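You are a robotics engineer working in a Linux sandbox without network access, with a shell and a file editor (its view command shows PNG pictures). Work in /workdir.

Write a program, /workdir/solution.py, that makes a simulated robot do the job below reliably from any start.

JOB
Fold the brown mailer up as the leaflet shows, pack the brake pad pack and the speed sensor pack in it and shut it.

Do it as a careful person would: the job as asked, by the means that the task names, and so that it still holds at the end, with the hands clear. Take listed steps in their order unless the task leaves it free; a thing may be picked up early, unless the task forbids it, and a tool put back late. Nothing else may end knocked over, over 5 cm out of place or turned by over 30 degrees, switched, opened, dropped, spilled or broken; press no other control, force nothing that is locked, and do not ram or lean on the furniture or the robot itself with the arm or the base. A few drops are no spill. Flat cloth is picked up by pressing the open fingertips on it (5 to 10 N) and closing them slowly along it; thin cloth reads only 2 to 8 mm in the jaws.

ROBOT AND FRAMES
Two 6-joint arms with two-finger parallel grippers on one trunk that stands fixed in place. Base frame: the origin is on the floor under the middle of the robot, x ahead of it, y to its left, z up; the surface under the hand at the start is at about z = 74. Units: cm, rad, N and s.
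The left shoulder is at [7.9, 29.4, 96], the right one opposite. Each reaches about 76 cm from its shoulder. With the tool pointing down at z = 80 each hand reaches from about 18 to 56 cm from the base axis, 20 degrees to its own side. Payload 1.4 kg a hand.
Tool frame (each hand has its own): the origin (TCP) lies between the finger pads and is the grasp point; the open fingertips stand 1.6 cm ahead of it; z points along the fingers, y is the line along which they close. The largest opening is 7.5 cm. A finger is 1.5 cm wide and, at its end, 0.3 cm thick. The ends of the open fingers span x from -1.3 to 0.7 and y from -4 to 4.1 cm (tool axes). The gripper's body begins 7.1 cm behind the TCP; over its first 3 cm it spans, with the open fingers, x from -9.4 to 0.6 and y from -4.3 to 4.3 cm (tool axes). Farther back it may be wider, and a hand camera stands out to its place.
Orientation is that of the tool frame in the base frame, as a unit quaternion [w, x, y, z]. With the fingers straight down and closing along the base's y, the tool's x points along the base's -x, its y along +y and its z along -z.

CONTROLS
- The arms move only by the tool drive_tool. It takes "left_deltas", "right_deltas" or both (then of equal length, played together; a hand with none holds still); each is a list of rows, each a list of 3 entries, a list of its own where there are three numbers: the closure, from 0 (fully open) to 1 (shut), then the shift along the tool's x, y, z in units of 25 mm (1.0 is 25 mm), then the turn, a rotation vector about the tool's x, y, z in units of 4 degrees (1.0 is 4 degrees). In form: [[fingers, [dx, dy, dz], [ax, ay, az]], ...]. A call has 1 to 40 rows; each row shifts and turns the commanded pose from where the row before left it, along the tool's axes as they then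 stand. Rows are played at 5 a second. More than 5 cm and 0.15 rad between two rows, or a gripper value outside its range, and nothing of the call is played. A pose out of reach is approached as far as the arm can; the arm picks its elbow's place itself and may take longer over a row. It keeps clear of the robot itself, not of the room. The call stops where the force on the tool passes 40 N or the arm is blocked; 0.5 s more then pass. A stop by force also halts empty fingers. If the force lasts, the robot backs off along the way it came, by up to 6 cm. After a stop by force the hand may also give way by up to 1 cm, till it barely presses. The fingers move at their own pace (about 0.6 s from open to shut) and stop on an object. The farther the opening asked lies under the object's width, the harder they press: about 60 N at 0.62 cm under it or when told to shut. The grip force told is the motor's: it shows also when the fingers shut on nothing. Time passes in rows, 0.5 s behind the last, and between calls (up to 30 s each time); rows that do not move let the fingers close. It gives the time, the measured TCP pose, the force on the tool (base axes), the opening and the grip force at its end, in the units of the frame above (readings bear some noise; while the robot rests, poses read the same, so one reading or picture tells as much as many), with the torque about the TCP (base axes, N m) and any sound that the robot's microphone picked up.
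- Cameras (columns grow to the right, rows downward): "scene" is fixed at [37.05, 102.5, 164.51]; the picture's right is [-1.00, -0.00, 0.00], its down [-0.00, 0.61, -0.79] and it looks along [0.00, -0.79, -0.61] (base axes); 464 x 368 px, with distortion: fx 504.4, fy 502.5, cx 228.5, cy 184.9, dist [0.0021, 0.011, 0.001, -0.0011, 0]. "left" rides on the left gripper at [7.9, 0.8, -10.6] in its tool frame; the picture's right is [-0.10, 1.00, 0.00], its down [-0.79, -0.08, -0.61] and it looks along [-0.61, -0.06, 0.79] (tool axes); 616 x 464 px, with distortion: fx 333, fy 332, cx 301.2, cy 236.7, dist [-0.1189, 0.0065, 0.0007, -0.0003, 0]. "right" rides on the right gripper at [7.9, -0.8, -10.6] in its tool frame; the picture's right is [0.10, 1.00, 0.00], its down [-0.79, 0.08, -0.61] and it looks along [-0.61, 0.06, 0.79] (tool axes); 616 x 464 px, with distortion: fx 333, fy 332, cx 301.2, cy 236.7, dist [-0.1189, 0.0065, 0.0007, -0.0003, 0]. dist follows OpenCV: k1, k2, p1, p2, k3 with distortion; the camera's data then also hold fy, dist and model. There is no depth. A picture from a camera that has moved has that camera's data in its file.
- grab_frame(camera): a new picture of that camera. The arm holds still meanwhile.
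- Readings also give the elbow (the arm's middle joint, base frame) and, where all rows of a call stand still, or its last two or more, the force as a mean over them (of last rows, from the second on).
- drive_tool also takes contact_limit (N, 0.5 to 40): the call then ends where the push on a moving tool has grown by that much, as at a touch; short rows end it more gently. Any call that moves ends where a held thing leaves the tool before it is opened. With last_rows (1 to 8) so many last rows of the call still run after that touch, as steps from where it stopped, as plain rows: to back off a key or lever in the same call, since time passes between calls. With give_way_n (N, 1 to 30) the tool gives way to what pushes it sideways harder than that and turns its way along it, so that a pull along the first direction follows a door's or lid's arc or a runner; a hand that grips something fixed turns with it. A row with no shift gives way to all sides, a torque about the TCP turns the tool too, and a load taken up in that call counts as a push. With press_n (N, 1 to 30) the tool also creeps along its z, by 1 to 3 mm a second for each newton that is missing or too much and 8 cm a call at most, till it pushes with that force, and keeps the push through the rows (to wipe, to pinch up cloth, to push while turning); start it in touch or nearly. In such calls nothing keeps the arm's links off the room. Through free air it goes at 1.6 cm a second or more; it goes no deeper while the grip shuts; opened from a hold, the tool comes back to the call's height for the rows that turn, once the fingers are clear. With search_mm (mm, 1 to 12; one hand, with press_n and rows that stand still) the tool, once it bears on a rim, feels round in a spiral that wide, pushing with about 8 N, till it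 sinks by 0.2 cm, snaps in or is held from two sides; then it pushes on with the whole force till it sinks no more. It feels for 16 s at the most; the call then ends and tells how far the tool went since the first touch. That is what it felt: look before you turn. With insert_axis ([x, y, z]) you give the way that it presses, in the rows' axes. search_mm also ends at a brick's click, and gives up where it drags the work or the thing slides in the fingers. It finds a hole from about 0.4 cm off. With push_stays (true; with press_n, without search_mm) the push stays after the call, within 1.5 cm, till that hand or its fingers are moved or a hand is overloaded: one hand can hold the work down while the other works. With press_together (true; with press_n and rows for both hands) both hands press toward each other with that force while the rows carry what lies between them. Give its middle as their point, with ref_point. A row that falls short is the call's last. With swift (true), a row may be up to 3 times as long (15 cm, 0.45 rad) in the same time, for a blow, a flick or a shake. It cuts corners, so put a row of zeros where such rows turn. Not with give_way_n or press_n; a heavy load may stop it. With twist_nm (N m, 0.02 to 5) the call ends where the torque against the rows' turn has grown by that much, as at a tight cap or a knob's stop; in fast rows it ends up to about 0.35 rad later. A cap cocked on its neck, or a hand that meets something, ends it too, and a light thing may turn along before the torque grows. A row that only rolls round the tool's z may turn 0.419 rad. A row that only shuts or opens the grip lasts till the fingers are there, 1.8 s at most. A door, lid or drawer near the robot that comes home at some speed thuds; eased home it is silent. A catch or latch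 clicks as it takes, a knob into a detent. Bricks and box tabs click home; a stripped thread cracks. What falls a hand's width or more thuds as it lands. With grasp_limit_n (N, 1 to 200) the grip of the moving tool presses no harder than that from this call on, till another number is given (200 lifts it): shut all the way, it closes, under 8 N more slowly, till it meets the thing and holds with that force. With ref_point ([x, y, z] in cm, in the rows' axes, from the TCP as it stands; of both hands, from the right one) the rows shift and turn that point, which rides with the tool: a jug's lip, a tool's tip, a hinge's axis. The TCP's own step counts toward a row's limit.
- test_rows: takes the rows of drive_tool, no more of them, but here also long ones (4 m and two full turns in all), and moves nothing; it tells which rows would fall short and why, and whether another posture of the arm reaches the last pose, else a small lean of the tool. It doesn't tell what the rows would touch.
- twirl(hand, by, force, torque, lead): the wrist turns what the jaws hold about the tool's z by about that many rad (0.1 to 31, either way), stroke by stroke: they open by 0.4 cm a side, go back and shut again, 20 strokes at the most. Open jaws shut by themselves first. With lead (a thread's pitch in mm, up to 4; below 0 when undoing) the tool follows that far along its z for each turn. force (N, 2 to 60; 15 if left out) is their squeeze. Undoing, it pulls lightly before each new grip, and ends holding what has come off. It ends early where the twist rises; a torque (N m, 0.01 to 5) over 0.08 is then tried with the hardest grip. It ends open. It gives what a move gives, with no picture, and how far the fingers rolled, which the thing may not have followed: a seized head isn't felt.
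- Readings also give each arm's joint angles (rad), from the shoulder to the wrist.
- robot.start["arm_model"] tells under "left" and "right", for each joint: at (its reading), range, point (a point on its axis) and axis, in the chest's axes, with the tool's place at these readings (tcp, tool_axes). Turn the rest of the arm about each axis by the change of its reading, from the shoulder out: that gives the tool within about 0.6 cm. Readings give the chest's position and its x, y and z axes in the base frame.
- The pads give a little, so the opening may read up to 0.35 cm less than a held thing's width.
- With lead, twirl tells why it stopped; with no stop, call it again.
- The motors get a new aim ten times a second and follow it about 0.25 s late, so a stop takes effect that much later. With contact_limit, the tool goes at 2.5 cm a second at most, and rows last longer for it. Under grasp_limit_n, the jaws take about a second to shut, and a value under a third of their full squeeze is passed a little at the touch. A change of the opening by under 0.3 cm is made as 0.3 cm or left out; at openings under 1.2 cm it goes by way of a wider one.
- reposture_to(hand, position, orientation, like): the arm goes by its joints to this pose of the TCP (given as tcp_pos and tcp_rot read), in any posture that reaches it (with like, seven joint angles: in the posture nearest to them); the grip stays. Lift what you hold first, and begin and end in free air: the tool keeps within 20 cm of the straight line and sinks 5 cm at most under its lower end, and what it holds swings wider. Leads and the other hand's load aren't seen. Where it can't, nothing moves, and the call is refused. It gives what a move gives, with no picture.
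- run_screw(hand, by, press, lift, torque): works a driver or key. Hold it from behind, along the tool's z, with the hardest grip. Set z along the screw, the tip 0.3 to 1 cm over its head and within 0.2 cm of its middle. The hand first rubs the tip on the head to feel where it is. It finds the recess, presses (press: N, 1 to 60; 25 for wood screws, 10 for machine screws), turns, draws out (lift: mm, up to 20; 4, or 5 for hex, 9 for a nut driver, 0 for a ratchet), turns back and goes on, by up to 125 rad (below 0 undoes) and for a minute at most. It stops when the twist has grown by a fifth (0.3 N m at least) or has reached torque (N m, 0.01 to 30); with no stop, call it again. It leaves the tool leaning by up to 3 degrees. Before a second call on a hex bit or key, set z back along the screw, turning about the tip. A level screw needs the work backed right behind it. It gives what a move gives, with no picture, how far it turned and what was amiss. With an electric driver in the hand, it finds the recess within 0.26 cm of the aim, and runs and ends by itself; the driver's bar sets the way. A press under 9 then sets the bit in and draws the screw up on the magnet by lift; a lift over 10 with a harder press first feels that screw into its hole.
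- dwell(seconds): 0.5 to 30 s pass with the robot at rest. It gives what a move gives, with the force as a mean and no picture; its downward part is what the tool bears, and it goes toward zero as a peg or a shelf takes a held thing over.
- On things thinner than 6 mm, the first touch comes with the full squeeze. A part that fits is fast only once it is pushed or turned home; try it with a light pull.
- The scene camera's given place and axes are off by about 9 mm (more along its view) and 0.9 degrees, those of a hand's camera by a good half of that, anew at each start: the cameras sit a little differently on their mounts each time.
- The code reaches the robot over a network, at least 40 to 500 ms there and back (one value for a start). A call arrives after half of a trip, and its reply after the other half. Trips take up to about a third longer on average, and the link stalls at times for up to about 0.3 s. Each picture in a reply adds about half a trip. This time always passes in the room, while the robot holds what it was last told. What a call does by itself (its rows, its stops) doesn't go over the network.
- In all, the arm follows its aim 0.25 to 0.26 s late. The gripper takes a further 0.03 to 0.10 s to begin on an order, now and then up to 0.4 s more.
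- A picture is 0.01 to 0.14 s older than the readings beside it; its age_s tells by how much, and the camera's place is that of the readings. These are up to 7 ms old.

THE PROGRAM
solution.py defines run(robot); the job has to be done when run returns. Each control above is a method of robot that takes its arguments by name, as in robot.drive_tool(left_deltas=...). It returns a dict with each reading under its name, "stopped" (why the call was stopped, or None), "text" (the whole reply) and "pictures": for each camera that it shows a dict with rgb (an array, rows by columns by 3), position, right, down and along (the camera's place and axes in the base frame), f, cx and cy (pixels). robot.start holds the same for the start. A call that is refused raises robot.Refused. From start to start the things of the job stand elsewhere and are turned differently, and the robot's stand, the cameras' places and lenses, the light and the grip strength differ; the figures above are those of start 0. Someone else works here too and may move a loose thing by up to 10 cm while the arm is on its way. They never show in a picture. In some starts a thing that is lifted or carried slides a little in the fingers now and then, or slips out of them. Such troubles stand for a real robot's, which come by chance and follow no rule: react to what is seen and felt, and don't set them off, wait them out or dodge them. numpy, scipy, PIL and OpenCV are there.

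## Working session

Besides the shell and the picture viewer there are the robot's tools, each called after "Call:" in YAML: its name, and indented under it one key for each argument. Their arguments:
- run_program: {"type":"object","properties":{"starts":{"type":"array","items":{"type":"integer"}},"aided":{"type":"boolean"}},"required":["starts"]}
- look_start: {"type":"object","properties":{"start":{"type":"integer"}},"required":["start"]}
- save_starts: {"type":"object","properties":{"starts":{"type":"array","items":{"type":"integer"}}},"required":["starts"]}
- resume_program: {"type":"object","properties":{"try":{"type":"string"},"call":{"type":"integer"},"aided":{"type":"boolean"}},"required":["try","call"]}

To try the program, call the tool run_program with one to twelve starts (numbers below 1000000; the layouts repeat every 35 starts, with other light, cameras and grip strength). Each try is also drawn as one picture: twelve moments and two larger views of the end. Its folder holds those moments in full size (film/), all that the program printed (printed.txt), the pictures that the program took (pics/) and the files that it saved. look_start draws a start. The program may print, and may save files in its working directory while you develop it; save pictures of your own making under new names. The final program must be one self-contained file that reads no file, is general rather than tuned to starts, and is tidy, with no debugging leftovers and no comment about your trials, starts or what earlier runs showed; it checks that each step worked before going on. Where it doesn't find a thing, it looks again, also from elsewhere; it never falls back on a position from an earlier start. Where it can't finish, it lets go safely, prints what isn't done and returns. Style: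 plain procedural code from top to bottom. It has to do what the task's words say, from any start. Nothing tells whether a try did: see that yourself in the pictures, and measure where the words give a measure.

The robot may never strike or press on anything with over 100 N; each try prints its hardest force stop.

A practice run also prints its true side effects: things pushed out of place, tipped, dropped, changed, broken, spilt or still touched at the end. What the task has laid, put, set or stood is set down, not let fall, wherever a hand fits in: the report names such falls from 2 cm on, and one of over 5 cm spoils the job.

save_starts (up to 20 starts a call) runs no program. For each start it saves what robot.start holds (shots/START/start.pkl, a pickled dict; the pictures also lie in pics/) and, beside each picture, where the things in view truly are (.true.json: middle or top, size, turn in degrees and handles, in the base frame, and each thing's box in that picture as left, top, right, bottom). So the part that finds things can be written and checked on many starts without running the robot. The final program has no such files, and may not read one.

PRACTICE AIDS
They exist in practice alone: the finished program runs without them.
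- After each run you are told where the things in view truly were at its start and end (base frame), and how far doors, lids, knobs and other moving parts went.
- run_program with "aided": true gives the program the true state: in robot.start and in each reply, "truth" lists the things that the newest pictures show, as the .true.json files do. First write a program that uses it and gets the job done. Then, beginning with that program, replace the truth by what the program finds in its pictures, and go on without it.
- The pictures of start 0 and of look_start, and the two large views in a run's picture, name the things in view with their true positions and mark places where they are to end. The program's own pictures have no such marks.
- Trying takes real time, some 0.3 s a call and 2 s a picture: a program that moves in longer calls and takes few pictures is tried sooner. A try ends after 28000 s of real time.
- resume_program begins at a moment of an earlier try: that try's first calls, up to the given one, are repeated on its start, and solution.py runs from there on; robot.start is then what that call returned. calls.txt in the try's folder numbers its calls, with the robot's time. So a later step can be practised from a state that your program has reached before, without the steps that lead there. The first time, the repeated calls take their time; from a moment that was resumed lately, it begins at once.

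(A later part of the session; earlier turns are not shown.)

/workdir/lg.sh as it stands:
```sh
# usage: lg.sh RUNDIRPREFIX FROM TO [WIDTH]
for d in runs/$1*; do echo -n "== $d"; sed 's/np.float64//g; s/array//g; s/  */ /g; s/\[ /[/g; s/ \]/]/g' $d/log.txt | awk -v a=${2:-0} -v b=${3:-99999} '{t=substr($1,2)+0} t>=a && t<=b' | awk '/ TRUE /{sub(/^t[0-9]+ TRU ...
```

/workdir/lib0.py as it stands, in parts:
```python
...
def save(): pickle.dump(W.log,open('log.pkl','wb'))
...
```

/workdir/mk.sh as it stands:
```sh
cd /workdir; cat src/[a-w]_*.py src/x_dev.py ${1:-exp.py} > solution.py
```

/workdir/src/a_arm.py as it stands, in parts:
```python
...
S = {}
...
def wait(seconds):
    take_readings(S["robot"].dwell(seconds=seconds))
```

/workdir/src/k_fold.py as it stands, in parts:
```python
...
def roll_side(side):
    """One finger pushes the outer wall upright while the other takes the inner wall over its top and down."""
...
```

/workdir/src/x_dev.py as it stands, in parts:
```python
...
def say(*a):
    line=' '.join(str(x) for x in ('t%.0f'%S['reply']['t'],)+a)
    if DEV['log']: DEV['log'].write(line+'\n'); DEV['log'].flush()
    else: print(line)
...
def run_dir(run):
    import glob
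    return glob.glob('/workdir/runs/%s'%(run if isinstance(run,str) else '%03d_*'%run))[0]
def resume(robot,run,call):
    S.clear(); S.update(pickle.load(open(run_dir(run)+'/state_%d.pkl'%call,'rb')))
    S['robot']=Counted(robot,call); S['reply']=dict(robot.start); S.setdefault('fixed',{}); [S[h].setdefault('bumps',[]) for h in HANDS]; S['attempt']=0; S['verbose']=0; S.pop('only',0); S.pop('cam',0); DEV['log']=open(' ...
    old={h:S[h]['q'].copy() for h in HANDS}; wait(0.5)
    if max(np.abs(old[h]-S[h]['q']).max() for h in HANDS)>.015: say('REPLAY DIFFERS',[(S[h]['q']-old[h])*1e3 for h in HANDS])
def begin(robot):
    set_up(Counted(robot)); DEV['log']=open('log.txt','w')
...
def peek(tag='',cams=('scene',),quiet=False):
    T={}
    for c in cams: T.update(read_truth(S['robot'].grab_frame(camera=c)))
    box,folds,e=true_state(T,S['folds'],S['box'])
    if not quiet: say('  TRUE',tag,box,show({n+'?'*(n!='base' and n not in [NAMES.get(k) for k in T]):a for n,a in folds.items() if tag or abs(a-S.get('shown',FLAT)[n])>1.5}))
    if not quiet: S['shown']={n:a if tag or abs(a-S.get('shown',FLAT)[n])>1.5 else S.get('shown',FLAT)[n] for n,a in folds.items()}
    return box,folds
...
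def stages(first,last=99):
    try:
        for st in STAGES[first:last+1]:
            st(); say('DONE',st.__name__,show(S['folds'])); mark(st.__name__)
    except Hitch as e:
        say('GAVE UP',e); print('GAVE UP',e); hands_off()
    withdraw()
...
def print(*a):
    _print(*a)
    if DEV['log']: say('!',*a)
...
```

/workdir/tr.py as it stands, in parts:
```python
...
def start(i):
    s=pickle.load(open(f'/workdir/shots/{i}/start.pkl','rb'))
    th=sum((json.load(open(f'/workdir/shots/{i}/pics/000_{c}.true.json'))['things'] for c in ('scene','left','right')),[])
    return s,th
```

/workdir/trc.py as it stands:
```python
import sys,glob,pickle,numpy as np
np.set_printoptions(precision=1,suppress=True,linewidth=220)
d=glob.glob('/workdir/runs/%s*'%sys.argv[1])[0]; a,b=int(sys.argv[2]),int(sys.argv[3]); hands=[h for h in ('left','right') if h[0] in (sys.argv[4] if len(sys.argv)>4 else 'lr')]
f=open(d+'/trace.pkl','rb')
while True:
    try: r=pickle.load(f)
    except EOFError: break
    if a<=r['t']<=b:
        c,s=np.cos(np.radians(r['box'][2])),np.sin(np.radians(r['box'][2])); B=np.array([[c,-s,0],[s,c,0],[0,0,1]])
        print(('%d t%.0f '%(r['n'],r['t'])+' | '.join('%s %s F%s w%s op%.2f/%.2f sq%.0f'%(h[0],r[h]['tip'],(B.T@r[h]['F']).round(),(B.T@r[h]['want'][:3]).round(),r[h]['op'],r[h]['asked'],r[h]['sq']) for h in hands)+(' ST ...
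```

```bash
cd /workdir && python3 - <<'EOF'
import glob,re
for d in sorted(glob.glob('runs/1[3-5]*_start*')):
    try: L=open(d+'/log.txt').read()
    except: continue
    m=re.search(r'DONE fold_front_and_back (.*)',L)
    if not m: continue
    f=re.findall(r'front=(\d+)(?:/(\d+))?',m[1]); b=re.findall(r'back=(\d+)',m[1])
    print(d[5:],'front',f and f[0][0],'back',b,'stand',L.count('MARK stand the front'),'locks',L.count('MARK lock a side'),'OK' if 'DONE fold_sides' in L else 'FAIL',end=' |\n' )
EOF
python3 trc.py 153_start44 340 392 lr | cut -c1-140
```

```text
136_start20 front 88 back ['62'] stand 1 locks 2 OK |
136_start21 front 84 back ['59'] stand 1 locks 2 OK |
136_start22 front 82 back ['64'] stand 1 locks 2 OK |
136_start23 front 87 back ['63'] stand 1 locks 2 OK |
136_start25 front 85 back ['61'] stand 1 locks 2 OK |
138_start27 front 85 back ['63'] stand 1 locks 2 OK |
138_start28 front 84 back ['62'] stand 1 locks 2 OK |
138_start29 front 83 back ['62'] stand 1 locks 2 OK |
138_start30 front 87 back ['61'] stand 1 locks 2 OK |
138_start31 front 87 back ['62'] stand 1 locks 2 OK |
138_start32 front 85 back ['57'] stand 1 locks 2 OK |
138_start34 front 86 back ['63'] stand 1 locks 2 OK |
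144_start1025 front 85 back ['62'] stand 1 locks 2 OK |
144_start1026 front 83 back ['63'] stand 1 locks 2 OK |
144_start1027 front 88 back ['63'] stand 1 locks 2 OK |
144_start1029 front 84 back ['63'] stand 1 locks 2 OK |
144_start1030 front 86 back ['63'] stand 1 locks 2 OK |
144_start1031 front 87 back ['63'] stand 1 locks 2 OK |
144_start1032 front 86 back ['63'] stand 1 locks 2 OK |
144_start1033 front 87 back ['62'] stand 1 locks 2 OK |
144_start1034 front 86 back ['63'] stand 1 locks 2 OK |
144_start1042 front 85 back ['65'] stand 1 locks 2 OK |
147_start26 front 85 back ['64'] stand 1 locks 3 OK |
147_start33 front 85 back ['63'] stand 1 locks 3 OK |
149_start13 front 82 back ['64'] stand 1 locks 0 FAIL |
151_start68 front 85 back ['63'] stand 1 locks 3 OK |
152_start103 front 84 back ['64'] stand 1 locks 4 OK |
152_start96 front 84 back ['63'] stand 1 locks 3 OK |
153_start35 front 87 back ['62'] stand 1 locks 2 OK |
153_start36 front 87 back ['62'] stand 1 locks 2 OK |
153_start37 front 84 back ['62'] stand 1 locks 2 OK |
153_start38 front 88 back ['62'] stand 1 locks 2 OK |
153_start39 front 87 back ['63'] stand 1 locks 2 OK |
153_start40 front 87 back ['64'] stand 1 locks 2 OK |
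153_start41 front 85 back ['61'] stand 1 locks 2 OK |
153_start42 front 87 back ['63'] stand 1 locks 2 OK |
153_start44 front 80 back ['59'] stand 1 locks 6 FAIL |
153_start45 front 86 back ['63'] stand 1 locks 2 OK |
153_start46 front 83 back ['62'] stand 1 locks 2 OK |
173 t340 l [-27.7 -3.7 25.2] F[1 -1 -4] w[0 0 0] op7.49/7.50 sq0 | r [13.7 3.8 4.2] F[1 -5 1] w[0 0 0] op0.00/0.00 sq44
176 t342 l [-27.7 -3.8 25.2] F[1 -1 -4] w[0 0 0] op7.49/7.50 sq0 | r [13.9 3 1.1] F[-2 0 3] w[0 0 0] op0.00/0.00 sq44
177 t343 l [-27.7 -3.8 25.2] F[0 1 -4] w[0 0 0] op7.49/7.50 sq0 | r [14.1 3.5 1] F[1 -11 3] w[0 0 0] op0.00/0.00 sq44
178 t346 l [-27.7 -3.8 25.3] F[0 -0 -4] w[0 0 0] op7.49/7.50 sq0 | r [14.2 3.6 -0.1] F[2 2 25] w[0 0 -22] op0.00/0.00 sq43
179 t354 l [4.8 -12.9 6.3] F[-1 1 4] w[0 0 0] op0.00/0.00 sq40 | r [14.1 3.6 -0.1] F[2 2 26] w[0 0 -22] op0.00/0.00 sq43
181 t356 l [5.2 -7.1 4.4] F[-5 -7 4] w[0 0 0] op0.00/0.00 sq40 | r [14 3.5 -0.1] F[1 1 25] w[0 0 -22] op0.00/0.00 sq44
182 t357 l [5.1 -7.1 4.3] F[-0 -2 6] w[0 0 0] op0.00/0.00 sq41 | r [14 3.5 -0.1] F[1 2 25] w[0 0 -22] op0.00/0.00 sq44
183 t358 l [5.1 -7 4.1] F[1 -3 5] w[0 0 0] op0.00/0.00 sq40 | r [14 3.5 -0.1] F[1 4 25] w[0 0 -22] op0.00/0.00 sq44
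184 t359 l [5.1 -6.1 4.1] F[-5 -9 3] w[0 1 -0] op0.00/0.00 sq40 | r [14 3.5 -0.1] F[2 2 25] w[0 0 -22] op0.00/0.00 sq43
185 t360 l [5 -6.1 4] F[6 0 -3] w[0 1 -0] op0.00/0.00 sq41 | r [14 3.5 -0.1] F[1 3 25] w[0 0 -22] op0.00/0.00 sq44
186 t361 l [4.7 -5.6 4.1] F[6 1 -3] w[0 1 -0] op0.00/0.00 sq40 | r [14 3.6 -0.1] F[0 2 24] w[0 0 -22] op0.00/0.00 sq44
187 t362 l [4.6 -5.4 4.2] F[6 3 -3] w[0 1 -0] op0.00/0.00 sq40 | r [14 3.6 -0.1] F[1 2 25] w[0 0 -22] op0.00/0.00 sq43
188 t362 l [4.7 -5.2 4.3] F[-2 -4 -4] w[0 1 -0] op0.00/0.00 sq40 | r [14 3.6 -0.1] F[1 2 26] w[0 0 -22] op0.00/0.00 sq44
189 t364 l [5.1 -4.8 4] F[-6 -10 5] w[0 2 -1] op0.00/0.00 sq40 | r [14 3.6 -0.1] F[2 2 24] w[0 0 -22] op0.00/0.00 sq44
190 t364 l [5 -4.7 3.9] F[-5 -10 5] w[0 2 -1] op0.00/0.00 sq40 | r [14 3.6 -0.1] F[1 2 25] w[0 0 -22] op0.00/0.00 sq44
191 t365 l [4.9 -4.5 3.9] F[-5 -9 6] w[0 2 -1] op0.00/0.00 sq41 | r [14 3.6 -0.1] F[1 1 24] w[0 0 -22] op0.00/0.00 sq44
192 t366 l [4.7 -4 4] F[1 -4 6] w[0 2 -1] op0.00/0.00 sq40 | r [13.9 3.6 -0.1] F[0 2 24] w[0 0 -22] op0.00/0.00 sq44
193 t367 l [4.3 -3.6 3.9] F[3 2 -3] w[0 2 -1] op0.00/0.00 sq40 | r [13.9 3.7 -0.1] F[1 1 25] w[0 0 -22] op0.00/0.00 sq44
194 t368 l [4.8 -3.7 3.3] F[-5 -12 5] w[0 3 -2] op0.00/0.00 sq41 | r [13.9 3.7 -0.1] F[2 1 25] w[0 0 -22] op0.00/0.00 sq44
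195 t369 l [4.8 -3.7 3.2] F[-5 -10 6] w[0 3 -2] op0.00/0.00 sq41 | r [13.9 3.7 -0.1] F[1 2 25] w[0 0 -22] op0.00/0.00 sq44
196 t370 l [4.9 -3.4 3.1] F[-7 -11 6] w[0 3 -2] op0.00/0.00 sq40 | r [13.9 3.7 -0.1] F[2 2 25] w[0 0 -22] op0.00/0.00 sq44
197 t370 l [4.5 -2.9 3.2] F[-3 -8 -2] w[0 3 -2] op0.00/0.00 sq40 | r [13.7 3.6 -0.1] F[1 1 24] w[0 0 -22] op0.00/0.00 sq44
198 t371 l [4.3 -2.6 3.3] F[4 4 -1] w[0 3 -2] op0.00/0.00 sq40 | r [13.7 3.7 -0.1] F[1 2 25] w[0 0 -22] op0.00/0.00 sq43
199 t372 l [4.4 -1.9 2.6] F[-6 -10 9] w[0 3 -4] op0.00/0.00 sq40 | r [13.7 3.7 -0.1] F[1 1 25] w[0 0 -22] op0.00/0.00 sq44
200 t373 l [4.5 -1.9 2.6] F[-3 -2 9] w[0 3 -4] op0.00/0.00 sq40 | r [13.7 3.7 -0.1] F[2 1 26] w[0 0 -22] op0.00/0.00 sq44
201 t374 l [4.5 -2 2.6] F[-2 -2 9] w[0 3 -4] op0.00/0.00 sq40 | r [13.7 3.7 -0.1] F[1 2 24] w[0 0 -22] op0.00/0.00 sq44
202 t375 l [4.6 -2.1 2.6] F[-9 -7 8] w[0 3 -4] op0.00/0.00 sq40 | r [13.7 3.7 -0.1] F[1 1 24] w[0 0 -22] op0.00/0.00 sq43
203 t376 l [4.8 -2.2 2.6] F[-8 -8 9] w[0 3 -4] op0.00/0.00 sq40 | r [13.7 3.7 -0.1] F[1 2 25] w[0 0 -22] op0.00/0.00 sq44
204 t378 l [4.6 -1.9 2.6] F[-7 -7 6] w[0 3 -4] op0.00/0.00 sq40 | r [13.7 3.7 -0.1] F[2 1 25] w[0 0 -22] op0.00/0.00 sq44
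205 t382 l [4.9 -11.3 6.4] F[5 5 -5] w[0 0 0] op0.00/0.00 sq40 | r [13.7 3.7 -0] F[1 1 24] w[0 0 -22] op0.00/0.00 sq44
206 t384 l [4.7 -11.3 6.4] F[4 5 -5] w[0 0 0] op0.00/0.00 sq41 | r [13.7 3.7 0.4] F[2 -7 5] w[0 0 0] op0.00/0.00 sq44
207 t385 l [4.7 -11.3 6.4] F[5 3 -5] w[0 0 0] op0.00/0.00 sq41 | r [14.1 4.4 6.1] F[-1 -1 -4] w[0 0 0] op0.00/0.00 sq43
```

```bash
cd /workdir && cat > exp.py <<'EOF'
CASES=[('153_start44',321,3),('153_start44',418,3)]
def run(robot):
    if robot.start['t']<1:
        begin(robot); stages(0); wait(10); peek('end',('left','right')); return
    def t_of(r,c): return float([l for l in open(run_dir(r)+'/calls.txt') if l.split()[0]==str(c)][0].split()[1])
    r,c,st=min(CASES,key=lambda k:abs(t_of(*k[:2])-robot.start['t']))
    resume(robot,r,c)
    S['verbose']=1; S['only']='right'; S['cam']=('right','left','scene')
    try: roll_side(1)
    except Hitch as e: say(e)
    peek('end',('left','right'))
EOF
sh mk.sh exp.py; ls runs/153_start44/state_*
```

```text
runs/153_start44/state_137.pkl
runs/153_start44/state_156.pkl
runs/153_start44/state_172.pkl
runs/153_start44/state_211.pkl
runs/153_start44/state_230.pkl
runs/153_start44/state_246.pkl
runs/153_start44/state_252.pkl
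runs/153_start44/state_271.pkl
runs/153_start44/state_277.pkl
runs/153_start44/state_293.pkl
runs/153_start44/state_321.pkl
runs/153_start44/state_418.pkl
runs/153_start44/state_50.pkl
runs/153_start44/state_500.pkl
runs/153_start44/state_515.pkl
runs/153_start44/state_609.pkl
runs/153_start44/state_68.pkl
runs/153_start44/state_694.pkl
runs/153_start44/state_710.pkl
runs/153_start44/state_791.pkl
runs/153_start44/state_884.pkl
runs/153_start44/state_90.pkl
```

Call:
resume_program:
  try: "153_start44"
  call: 418
  aided: true

```text
start 44: the program ran to its end; ended at 998 s after 223 calls; force stops 1, the hardest at 40 N; side effects: none; picture: runs/155_start44/film.png
truly, at the start (base frame, cm): brown mailer middle [40.2, 9.8, 74.1], turned 155.0 degrees; brake pad pack middle [37.3, 33.0, 74.8], turned 123.0 degrees; brown mailer inside top [40.0, 9.4, 74.3], turned 155.0 degrees; speed sensor pack middle [52.8, -28.7, 74.8], turned 91.0 degrees; brown mailer right front ear middle [33.4, 22.3, 74.1], turned to -0.0 degrees (shut 90.0, open 0.0); brown mailer right outer wall middle [29.1, 15.0, 74.1], turned to -0.0 degrees (shut 90.0, open 0.0); brown mailer front wall middle [43.8, 17.5, 74.1], turned to 0.0 degrees (shut 90.0, open 0.0); brown mailer right wall top middle [26.2, 16.4, 74.1], turned to 0.0 degrees (shut 90.0, open 0.0); brown mailer right inner wall middle [23.3, 17.7, 74.1], turned to 0.0 degrees (shut 90.0, open 0.0); brown mailer right back ear middle [26.2, 7.1, 74.1], turned to 0.0 degrees (shut 90.0, open 0.0); brown mailer back wall middle [36.6, 2.0, 74.1], turned to -0.0 degrees (shut 90.0, open 0.0); brown mailer left front ear middle [54.2, 12.6, 74.1], turned to -0.0 degrees (shut 90.0, open 0.0); brown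 mailer left outer wall middle [51.3, 4.6, 74.1], turned to -0.0 degrees (shut 90.0, open 0.0); brown mailer right lid wing middle [23.6, -1.2, 74.1], turned to 0.0 degrees (shut 90.0, open 0.0); brown mailer lid middle [33.0, -5.5, 74.1], turned to -0.0 degrees (shut 90.0, open 0.0); brown mailer left back ear middle [47.0, -2.7, 74.1], turned to 0.0 degrees (shut 90.0, open 0.0)
truly, at the end (base frame, cm): brown mailer middle [40.1, 2.0, 74.1], turned -89.0 degrees; brake pad pack middle [39.7, 41.5, 74.8], turned -159.0 degrees; speed sensor pack middle [40.0, -41.9, 74.8], turned -20.0 degrees; brown mailer left front ear middle [36.2, 10.7, 77.3], turned to 94.7 degrees (shut 90.0, open 0.0); brown mailer right front ear middle [36.5, -7.2, 77.3], turned to 87.7 degrees (shut 90.0, open 0.0); brown mailer right inner wall middle [40.2, -8.1, 80.2], turned to 70.7 degrees (shut 90.0, open 0.0); brown mailer left outer wall middle [39.9, 13.8, 75.7], turned to 33.0 degrees (shut 90.0, open 0.0); brown mailer left wall top middle [39.8, 16.5, 77.5], turned to 3.7 degrees (shut 90.0, open 0.0); brown mailer right wall top middle [40.3, -10.9, 79.1], turned to 41.9 degrees (shut 90.0, open 0.0); brown mailer left inner wall middle [39.8, 19.0, 79.5], turned to 1.2 degrees (shut 90.0, open 0.0); brown mailer left back ear middle [44.2, 11.3, 77.6], turned to 83.8 degrees (shut 90.0, open 0.0); brown mailer right outer wall middle [40.2, -9.2, 76.4], turned to 51.9 degrees (shut 90.0, open 0.0); brown mailer front wall middle [33.9, 1.9, 77.0], turned to 79.5 degrees (shut 90.0, open 0.0); brown mailer right back ear middle [44.6, -7.3, 77.6], turned to 82.0 degrees (shut 90.0, open 0.0); brown mailer left lid wing middle [49.7, 12.5, 84.7], turned to 0.3 degrees (shut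 90.0, open 0.0); brown mailer right lid wing middle [48.8, -7.7, 85.3], turned to 41.2 degrees (shut 90.0, open 0.0)
truly, parts that move: brown mailer right front ear turns from 90 (shut) to 0 (open) degrees: -0 at the start, -1.9 to 172 on the way, 87.7 at the end; brown mailer right outer wall turns from 90 (shut) to 0 (open) degrees: -0 at the start, -2.4 to 90.5 on the way, 51.9 at the end; brown mailer front wall turns from 90 (shut) to 0 (open) degrees: 0 at the start, -9.6 to 136 on the way, 79.5 at the end; brown mailer right wall top turns from 90 (shut) to 0 (open) degrees: 0 at the start, -1.8 to 77 on the way, 41.9 at the end; brown mailer right inner wall turns from 90 (shut) to 0 (open) degrees: 0 at the start, -0.6 to 118.9 on the way, 70.7 at the end; brown mailer right back ear turns from 90 (shut) to 0 (open) degrees: 0 at the start, 0 to 148.9 on the way, 82 at the end; brown mailer back wall turns from 90 (shut) to 0 (open) degrees: -0 at the start, -0 to 132.9 on the way, 68.7 at the end; brown mailer left front ear turns from 90 (shut) to 0 (open) degrees: -0 at the start, -1.9 to 172 on the way, 94.7 at the end
```

```bash
cd /workdir && sh lg.sh 155_start44 0 9999 260 | cut -c1-250 | head -36; ls runs/155_start44/pics | wc -l;  ls runs/155_start44/pics | grep png | head -70 | tr '\n' ' '
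```

```text
== runs/155_start44
t822 plan right 0.71 [0. 0.5 0.] tilt35 az90 | [0. 0. 0.] tilt90 az-40
t829 obs422 lr 0.85 [38.8 1.2 269.2] err[-0.4 0.2 -0.5] inner+=52/70 fe+=93/88 
t843 obs431 r 0.89 [38.8 1.3 269.6] err[-0.3 0.3 -0.6] top+=58/42 inner+=53/69 
t848 [11.7 0.5 6.7] r tip [11.3 0.5 7.4] F [3.6 -3.4 6.] op 6.95 0.0 => [39.2 1. 270.2] front?=80 back?=80 lid?=-2 fe+=88 be+=82 outer+=53 top+=42 inner+=69 fe-=95 be-=83 outer-=37 top-=4
t852 [9.4 0.5 6.3] r tip [9.4 0.4 6.3] F [2.4 2.3 6.4] op 7.27 0.1 => [39.1 1.1 269.7] back?=88 be+=87 outer+=63
t854 [7.9 0.5 5.7] r tip [8. 0.7 5.9] F [4.9 -3.6 4.3] op 6.48 0.3 => [38.7 1.4 267.1] be+?=81 outer+=84 be-=87
t857 [7.5 0.5 5.1] r tip [7.6 0.6 5.2] F [3.5 1. 5.1] op 5.8 0.7 => [38.5 1.6 265.8] outer+=82
t861 [7.4 0.5 4.4] r tip [7.5 0.4 4.2] F [2.8 -6.8 5.1] op 5.11 0.3 => [38.4 1.7 264.8] top+=44 inner+=72 be-=90
t864 [7.5 0.5 3.4] r tip [7.4 0.5 3.5] F [9. -4.7 3.2] op 4.28 2.8 => [38.4 1.8 264.8] wing+=2 outer+=86 top+=46 inner+=89
t869 STOP row 1 (right hand): the held thing left the tool 
t871 [7.9 0.5 2.4] r tip [7.1 -1. 1.9] F [-0.2 -0.3 -0.5] op 3.2 2.8 => [39.8 2.2 271.5] lid?=-3 fe+=92 wing+=78 outer+=90 top+=58 inner+=99 be-=86 outer-=35
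t874 [8.2 0.5 2.4] r tip [7.5 -0. 2.1] F [0.1 -2.8 -7.1] op 2.41 1.4 => [40. 2.1 272.3] fe+=89 wing+=64 inner+=104
t876 [8.5 0.5 2.7] r tip [7.9 0.3 2.6] F [-5.5 1.2 -7.7] op 1.76 2.7 => [40.1 2.1 272.9] back=90 wing+=66 inner+=110
t879 STOP row 5 (right hand): the held thing left the tool 
t882 [8.7 0.5 3.] r tip [8.2 0.5 3.2] F [-6.8 3. -5.1] op 1.26 2.0 => [40.2 2. 273.3] front=82 inner+=116
t884 [8.9 0.5 3.] r tip [8.2 0.5 3.2] F [-5.2 3.8 -3.5] op 0.83 48.7 => [40.2 2. 273.3] wing+=71 top+=61 inner+=119 be-=85
t887 [8.9 0.5 0.9] r tip [8.3 0.3 2.9] F [2.1 -8.6 26.5] op 0.83 47.6 => [40.3 2. 273.3] 
t890 [8.9 0.5 0.9] r tip [8.1 0.2 2.8] F [2.3 -7.7 29.6] op 0.83 47.9 => [40.3 2. 273.3] 
t893 [8.9 0.5 1.1] r tip [8.3 0.4 2.9] F [0.9 -6.1 18.8] op 0.83 48.0 => [40.3 2. 273.3] 
t896 [8.7 0.5 1.1] r tip [8.2 1.4 2.5] F [2.9 -6.5 10.6] op 1.33 2.4 => [40.5 2. 274.5] lid?=-2 wing+=62 inner+=114 outer-=31
t899 [8.7 0.5 3.] r tip [8. 0.7 3.] F [0.4 -0.7 -8.] op 1.33 1.8 => [40.3 2.1 273.] lid?=-4 wing+=64 outer-=33
t901 [9.2 0.5 3.] r tip [8.3 0.5 3.] F [-10.4 5.5 -1.] op 0.86 38.3 => [40.3 2. 272.6] wing+=69 inner+=118
t904 [8.9 0.5 0.9] r tip [8.3 1. 2.4] F [3.2 -7. 17.1] op 1.04 16.8 => [40.5 1.9 274.4] lid?=-2 wing+=64 top+=64 inner+=116 outer-=30
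t907 [8.9 0.5 0.9] r tip [8.2 1.1 2.4] F [4.8 -10. 19.1] op 1.04 16.7 => [40.5 1.9 274.4] 
t910 [8.9 0.5 1.1] r tip [8.3 1.4 2.5] F [8.6 -10.9 8.7] op 1.04 16.2 => [40.6 1.9 274.7] 
t913 [8.7 0.5 1.1] r tip [8.2 1.4 2.2] F [6.6 -7.2 5.9] op 1.22 2.4 => [40.7 1.9 274.9] wing+=62 inner+=113 outer-=28
t916 [8.7 0.5 3.] r tip [8. 0.5 2.9] F [0.4 -0.1 -7.8] op 1.3 1.4 => [40.4 2. 273.2] lid?=-5 wing+=64 outer-=33
t919 STOP row 6 (right hand): the held thing left the tool 
t922 [9. 0.5 3.] r tip [8.3 0.4 3.] F [-7. 5.3 -5.7] op 0.83 56.5 => [40.3 2. 272.8] wing+=70 inner+=117
t925 [9. 0.5 0.9] r tip [8.3 0.2 2.7] F [2.3 -7.1 24.] op 0.83 57.0 => [40.3 2. 272.8] 
t928 [9. 0.5 0.9] r tip [8.3 0.1 2.6] F [1.3 -6.4 28.1] op 0.83 56.1 => [40.3 2. 272.9] 
t930 [9. 0.5 1.1] r tip [8.3 0.3 2.8] F [1.9 -5.9 18.8] op 0.83 56.7 => [40.3 2. 272.9] 
t933 [8.7 0.5 1.1] r tip [8.3 1.4 1.9] F [3.4 -4.2 6.4] op 1.26 1.6 => [40.6 1.9 274.4] lid?=-2 wing+=61 inner+=114 outer-=28
t936 [8.7 0.5 3.] r tip [8.1 0.3 2.7] F [1.1 0.2 -9.7] op 1.26 1.8 => [40.3 2. 272.4] lid?=-5 wing+=64 top+=62 outer-=33
t938 [9.2 0.5 3.] r tip [8.3 0.2 2.8] F [-8.9 6.6 -0.9] op 0.86 33.1 => [40.3 2. 272.4] wing+=69 inner+=117
288
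468_right.png 471_left.png 472_right.png 482_right.png 484_right.png 485_left.png 486_scene.png 491_right.png 492_left.png 493_scene.png 495_right.png 496_left.png 497_scene.png 500_right.png 501_left.png 502_scene.png 507_right.png 508_left.png 509_scene.png 512_right.png 513_left.png 514_scene.png 520_right.png 521_left.png 522_scene.png 524_right.png 525_left.png 526_scene.png 528_right.png 529_left.png 530_scene.png 534_right.png 535_left.png 536_scene.png 538_right.png 539_left.png 540_scene.png 542_right.png 543_left.png 544_scene.png 546_right.png 547_left.png 548_scene.png 550_right.png 551_left.png 552_scene.png 554_right.png 555_left.png 556_scene.png 558_right.png 559_left.png 560_scene.png 562_right.png 563_left.png 564_scene.png 566_right.png 567_left.png 568_scene.png 570_right.png 571_left.png 572_scene.png 574_right.png 575_left.png 576_scene.png 578_right.png 579_left.png 580_scene.png 582_right.png 583_left.png 584_scene.png 
```

```bash
cd /workdir && python3 - <<'EOF'
from PIL import Image
fs=['512_right','513_left','520_right','521_left','538_right','539_left']
W=Image.new('RGB',(1232,464*3))
for k,f in enumerate(fs): W.paste(Image.open('runs/155_start44/pics/%s.png'%f).convert('RGB'),(616*(k%2),464*(k//2)))
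W.save('v/a.png')
EOF
```

```text
(no output)
```

View /workdir/v/a.png

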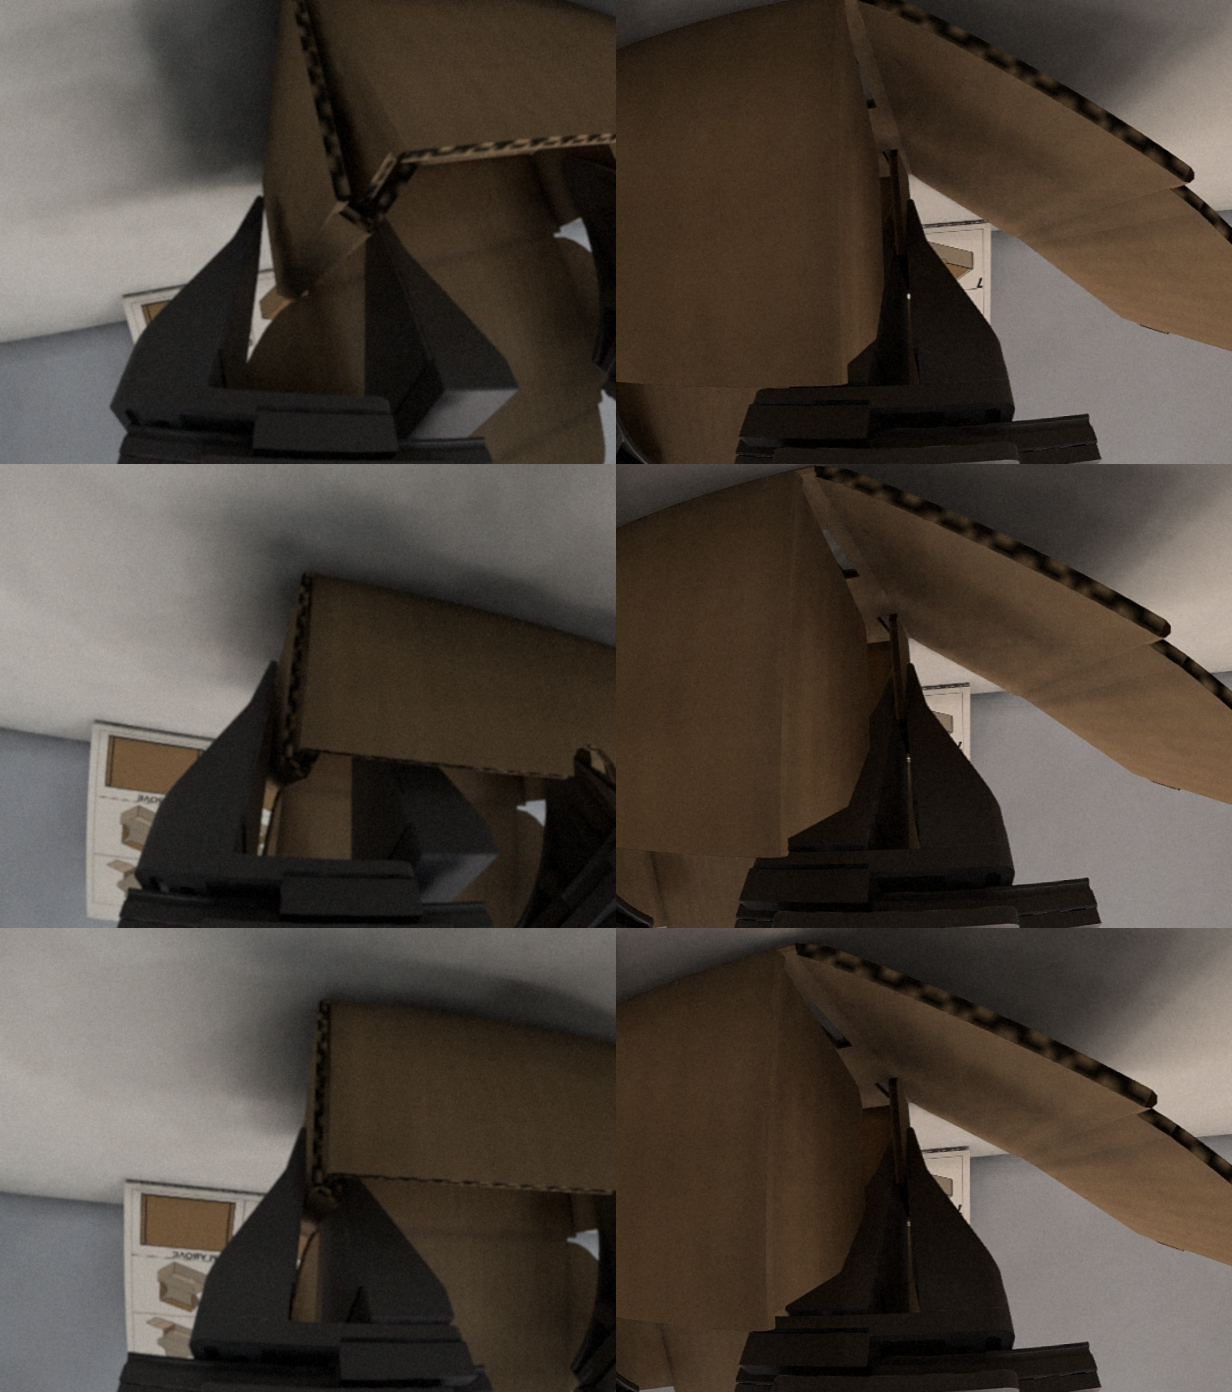

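Call:
resume_program:
  try: "153_start44"
  call: 321
  aided: true

```text
start 44: the program ran to its end; ended at 832 s after 234 calls; force stops 1, the hardest at 40 N; side effects: none; picture: runs/156_start44/film.png
truly, at the start (base frame, cm): brown mailer middle [40.2, 9.8, 74.1], turned 155.0 degrees; brake pad pack middle [37.3, 33.0, 74.8], turned 123.0 degrees; brown mailer inside top [40.0, 9.4, 74.3], turned 155.0 degrees; speed sensor pack middle [52.8, -28.7, 74.8], turned 91.0 degrees; brown mailer right front ear middle [33.4, 22.3, 74.1], turned to -0.0 degrees (shut 90.0, open 0.0); brown mailer right outer wall middle [29.1, 15.0, 74.1], turned to -0.0 degrees (shut 90.0, open 0.0); brown mailer front wall middle [43.8, 17.5, 74.1], turned to 0.0 degrees (shut 90.0, open 0.0); brown mailer right wall top middle [26.2, 16.4, 74.1], turned to 0.0 degrees (shut 90.0, open 0.0); brown mailer right inner wall middle [23.3, 17.7, 74.1], turned to 0.0 degrees (shut 90.0, open 0.0); brown mailer right back ear middle [26.2, 7.1, 74.1], turned to 0.0 degrees (shut 90.0, open 0.0); brown mailer back wall middle [36.6, 2.0, 74.1], turned to -0.0 degrees (shut 90.0, open 0.0); brown mailer left front ear middle [54.2, 12.6, 74.1], turned to -0.0 degrees (shut 90.0, open 0.0); brown mailer left outer wall middle [51.3, 4.6, 74.1], turned to -0.0 degrees (shut 90.0, open 0.0); brown mailer right lid wing middle [23.6, -1.2, 74.1], turned to 0.0 degrees (shut 90.0, open 0.0); brown mailer lid middle [33.0, -5.5, 74.1], turned to -0.0 degrees (shut 90.0, open 0.0); brown mailer left back ear middle [47.0, -2.7, 74.1], turned to 0.0 degrees (shut 90.0, open 0.0)
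truly, at the end (base frame, cm): brown mailer middle [39.4, 1.4, 74.1], turned -90.0 degrees; brake pad pack middle [39.7, 41.5, 74.8], turned -159.0 degrees; brown mailer inside top [39.8, 1.4, 74.3], turned -90.0 degrees; speed sensor pack middle [40.0, -41.9, 74.8], turned -20.0 degrees; brown mailer left front ear middle [35.7, 10.1, 77.3], turned to 94.9 degrees (shut 90.0, open 0.0); brown mailer right inner wall middle [39.4, -8.8, 80.2], turned to 69.7 degrees (shut 90.0, open 0.0); brown mailer left outer wall middle [39.4, 13.0, 75.9], turned to 37.0 degrees (shut 90.0, open 0.0); brown mailer left wall top middle [39.4, 15.6, 77.9], turned to 3.9 degrees (shut 90.0, open 0.0); brown mailer right front ear middle [35.7, -7.7, 77.3], turned to 87.7 degrees (shut 90.0, open 0.0); brown mailer right wall top middle [39.5, -11.5, 79.1], turned to 42.8 degrees (shut 90.0, open 0.0); brown mailer left inner wall middle [39.4, 17.9, 80.0], turned to 1.4 degrees (shut 90.0, open 0.0); brown mailer left back ear middle [43.8, 10.6, 77.6], turned to 83.8 degrees (shut 90.0, open 0.0); brown mailer right outer wall middle [39.4, -9.8, 76.4], turned to 51.8 degrees (shut 90.0, open 0.0); brown mailer right back ear middle [43.8, -8.0, 77.6], turned to 82.0 degrees (shut 90.0, open 0.0); brown mailer front wall middle [33.3, 1.3, 77.0], turned to 79.5 degrees (shut 90.0, open 0.0); brown mailer right lid wing middle [49.5, -9.0, 84.7], turned to -1.4 degrees (shut 90.0, open 0.0)
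truly, parts that move: brown mailer right front ear turns from 90 (shut) to 0 (open) degrees: -0 at the start, -1.9 to 172 on the way, 87.7 at the end; brown mailer right outer wall turns from 90 (shut) to 0 (open) degrees: -0 at the start, -2.4 to 90.5 on the way, 51.8 at the end; brown mailer front wall turns from 90 (shut) to 0 (open) degrees: 0 at the start, -9.6 to 136 on the way, 79.5 at the end; brown mailer right wall top turns from 90 (shut) to 0 (open) degrees: 0 at the start, -1.8 to 77.9 on the way, 42.8 at the end; brown mailer right inner wall turns from 90 (shut) to 0 (open) degrees: 0 at the start, -0.6 to 116.9 on the way, 69.7 at the end; brown mailer right back ear turns from 90 (shut) to 0 (open) degrees: 0 at the start, 0 to 148.9 on the way, 82 at the end; brown mailer back wall turns from 90 (shut) to 0 (open) degrees: -0 at the start, -0 to 132.9 on the way, 68.1 at the end; brown mailer left front ear turns from 90 (shut) to 0 (open) degrees: -0 at the start, -1.9 to 172 on the way, 94.9 at the end
```

```bash
cd /workdir && sh lg.sh 156_start44 0 9999 260 | cut -c1-250 | grep -v STOP | head -24;  ls runs/156_start44/pics | grep right.png | head -24 | tr '\n' ' '
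```

```text
== runs/156_start44
t661 plan right 0.83 [0. 0.5 0.] tilt35 az90 | [0. 0. 0.] tilt90 az-40
t666 obs328 lr 0.89 [39.2 0.4 270.7] err[-0.4 0.2 -0.3] top-=1/4 
t680 obs337 r 0.85 [39.5 0.7 271.8] err[-0.1 0.4 -0.4] top-=1/4 top+=1/6 
t685 [11.7 0.5 6.7] r tip [11.6 0.2 6.8] F [3.3 -0.4 5.5] op 7.06 0.1 => [39.5 0.3 272.] front?=80 back?=81 lid?=-2 fe+=95 be+=89 outer+=87 top+=9 inner+=4 fe-=95 be-=84 outer-=42 top-=4
t688 [9.4 0.5 6.3] r tip [9.6 0.6 6.4] F [5. -5.2 6.9] op 7.02 0.1 => [39.5 0.3 272.1] back=89 outer+=90 top+=21 inner+=14
t693 [7.9 0.5 5.7] r tip [7.9 0.5 5.8] F [2.4 3.7 2.] op 6.44 1.3 => [39.4 0.5 270.9] be+?=81 top+=47 be-=86 outer-=40
t699 [7.5 0.5 5.1] r tip [7.5 0.5 5.4] F [0.2 5. -6.1] op 5.8 0.0 => [39.4 0.6 270.3] top+=64 inner+=11
t704 [7.4 0.5 4.4] r tip [7.2 0.4 4.7] F [-2.2 6.3 -2.1] op 5.11 0.9 => [39.4 0.7 270.2] fe+=98 top+=78 inner+=20
t709 [7.5 0.5 3.4] r tip [7.1 0.5 3.7] F [-2.5 3.1 4.] op 4.28 1.1 => [39.3 0.9 269.3] fe+=94 top+=75 inner+=50 be-=88
t715 [7.9 0.5 2.4] r tip [7.6 0.6 2.6] F [-6.3 6. -2.8] op 3.17 0.5 => [39.2 1. 268.6] front=82 fe+=89 outer+=88 inner+=76
t717 [8.2 0.5 2.4] r tip [7.9 0.7 2.7] F [6.8 -5.1 2.3] op 2.59 1.6 => [39.2 1. 268.7] fe+=91 inner+=87
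t720 [8.5 0.5 2.7] r tip [8.3 0.8 3.2] F [-8.1 5.7 -4.1] op 1.98 3.2 => [39.3 1. 268.8] outer+=90 top+=71 inner+=95
t725 [8.7 0.5 3.] r tip [8.3 0.9 3.4] F [1.3 0.8 0.4] op 1.4 2.5 => [39.3 1. 268.7] inner+=100
t730 [8.9 0.5 3.] r tip [8.5 0.8 3.2] F [-4.7 4.4 -2.1] op 0.97 6.0 => [39.3 1. 268.8] top+=69 inner+=111
t734 [8.9 0.5 0.9] r tip [8.5 1. 1.5] F [1. -2.6 10.3] op 0.97 5.7 => [39.3 1. 268.8] top+=71 inner+=109
t736 [8.9 0.5 0.9] r tip [8.2 0.8 1.1] F [-1.4 2.1 9.3] op 1.01 6.3 => [39.3 1. 268.7] 
t738 [8.9 0.5 1.1] r tip [8.3 0.9 1.2] F [-4.6 5.8 -8.5] op 0.97 5.7 => [39.3 1. 268.7] fe+=90
t740 [8.7 0.5 1.1] r tip [8.4 1. 1.4] F [3.6 1.2 -5.9] op 1.3 1.7 => [39.3 1. 268.4] top+=68
t743 [8.7 0.5 3.] r tip [8.3 0.5 2.8] F [2.3 0.7 -7.] op 1.3 1.1 => [39.2 1.1 267.6] top+=65 be-=90
t745 [9.2 0.5 3.] r tip [8.5 0.6 2.8] F [-8.3 7.4 -2.3] op 0.9 34.6 => [39.3 1.1 268.4] inner+=114
t748 [8.9 0.5 0.9] r tip [8.5 0.9 1.6] F [0.5 -2.4 11.4] op 0.97 8.4 => [39.4 1. 268.9] top+=67 inner+=109
t751 [8.9 0.5 0.9] r tip [8.4 0.3 0.4] F [-0.6 0.7 7.1] op 0.97 7.1 => [39.4 1. 268.8] inner+=112
t753 [8.9 0.5 1.1] r tip [8.5 0.6 0.7] F [-0.7 0.3 -9.6] op 0.97 7.2 => [39.3 1.1 268.7] back=91
367_right.png 374_right.png 383_right.png 386_right.png 391_right.png 398_right.png 406_right.png 414_right.png 422_right.png 430_right.png 434_right.png 438_right.png 444_right.png 450_right.png 454_right.png 458_right.png 462_right.png 466_right.png 470_right.png 474_right.png 478_right.png 482_right.png 486_right.png 490_right.png 
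```

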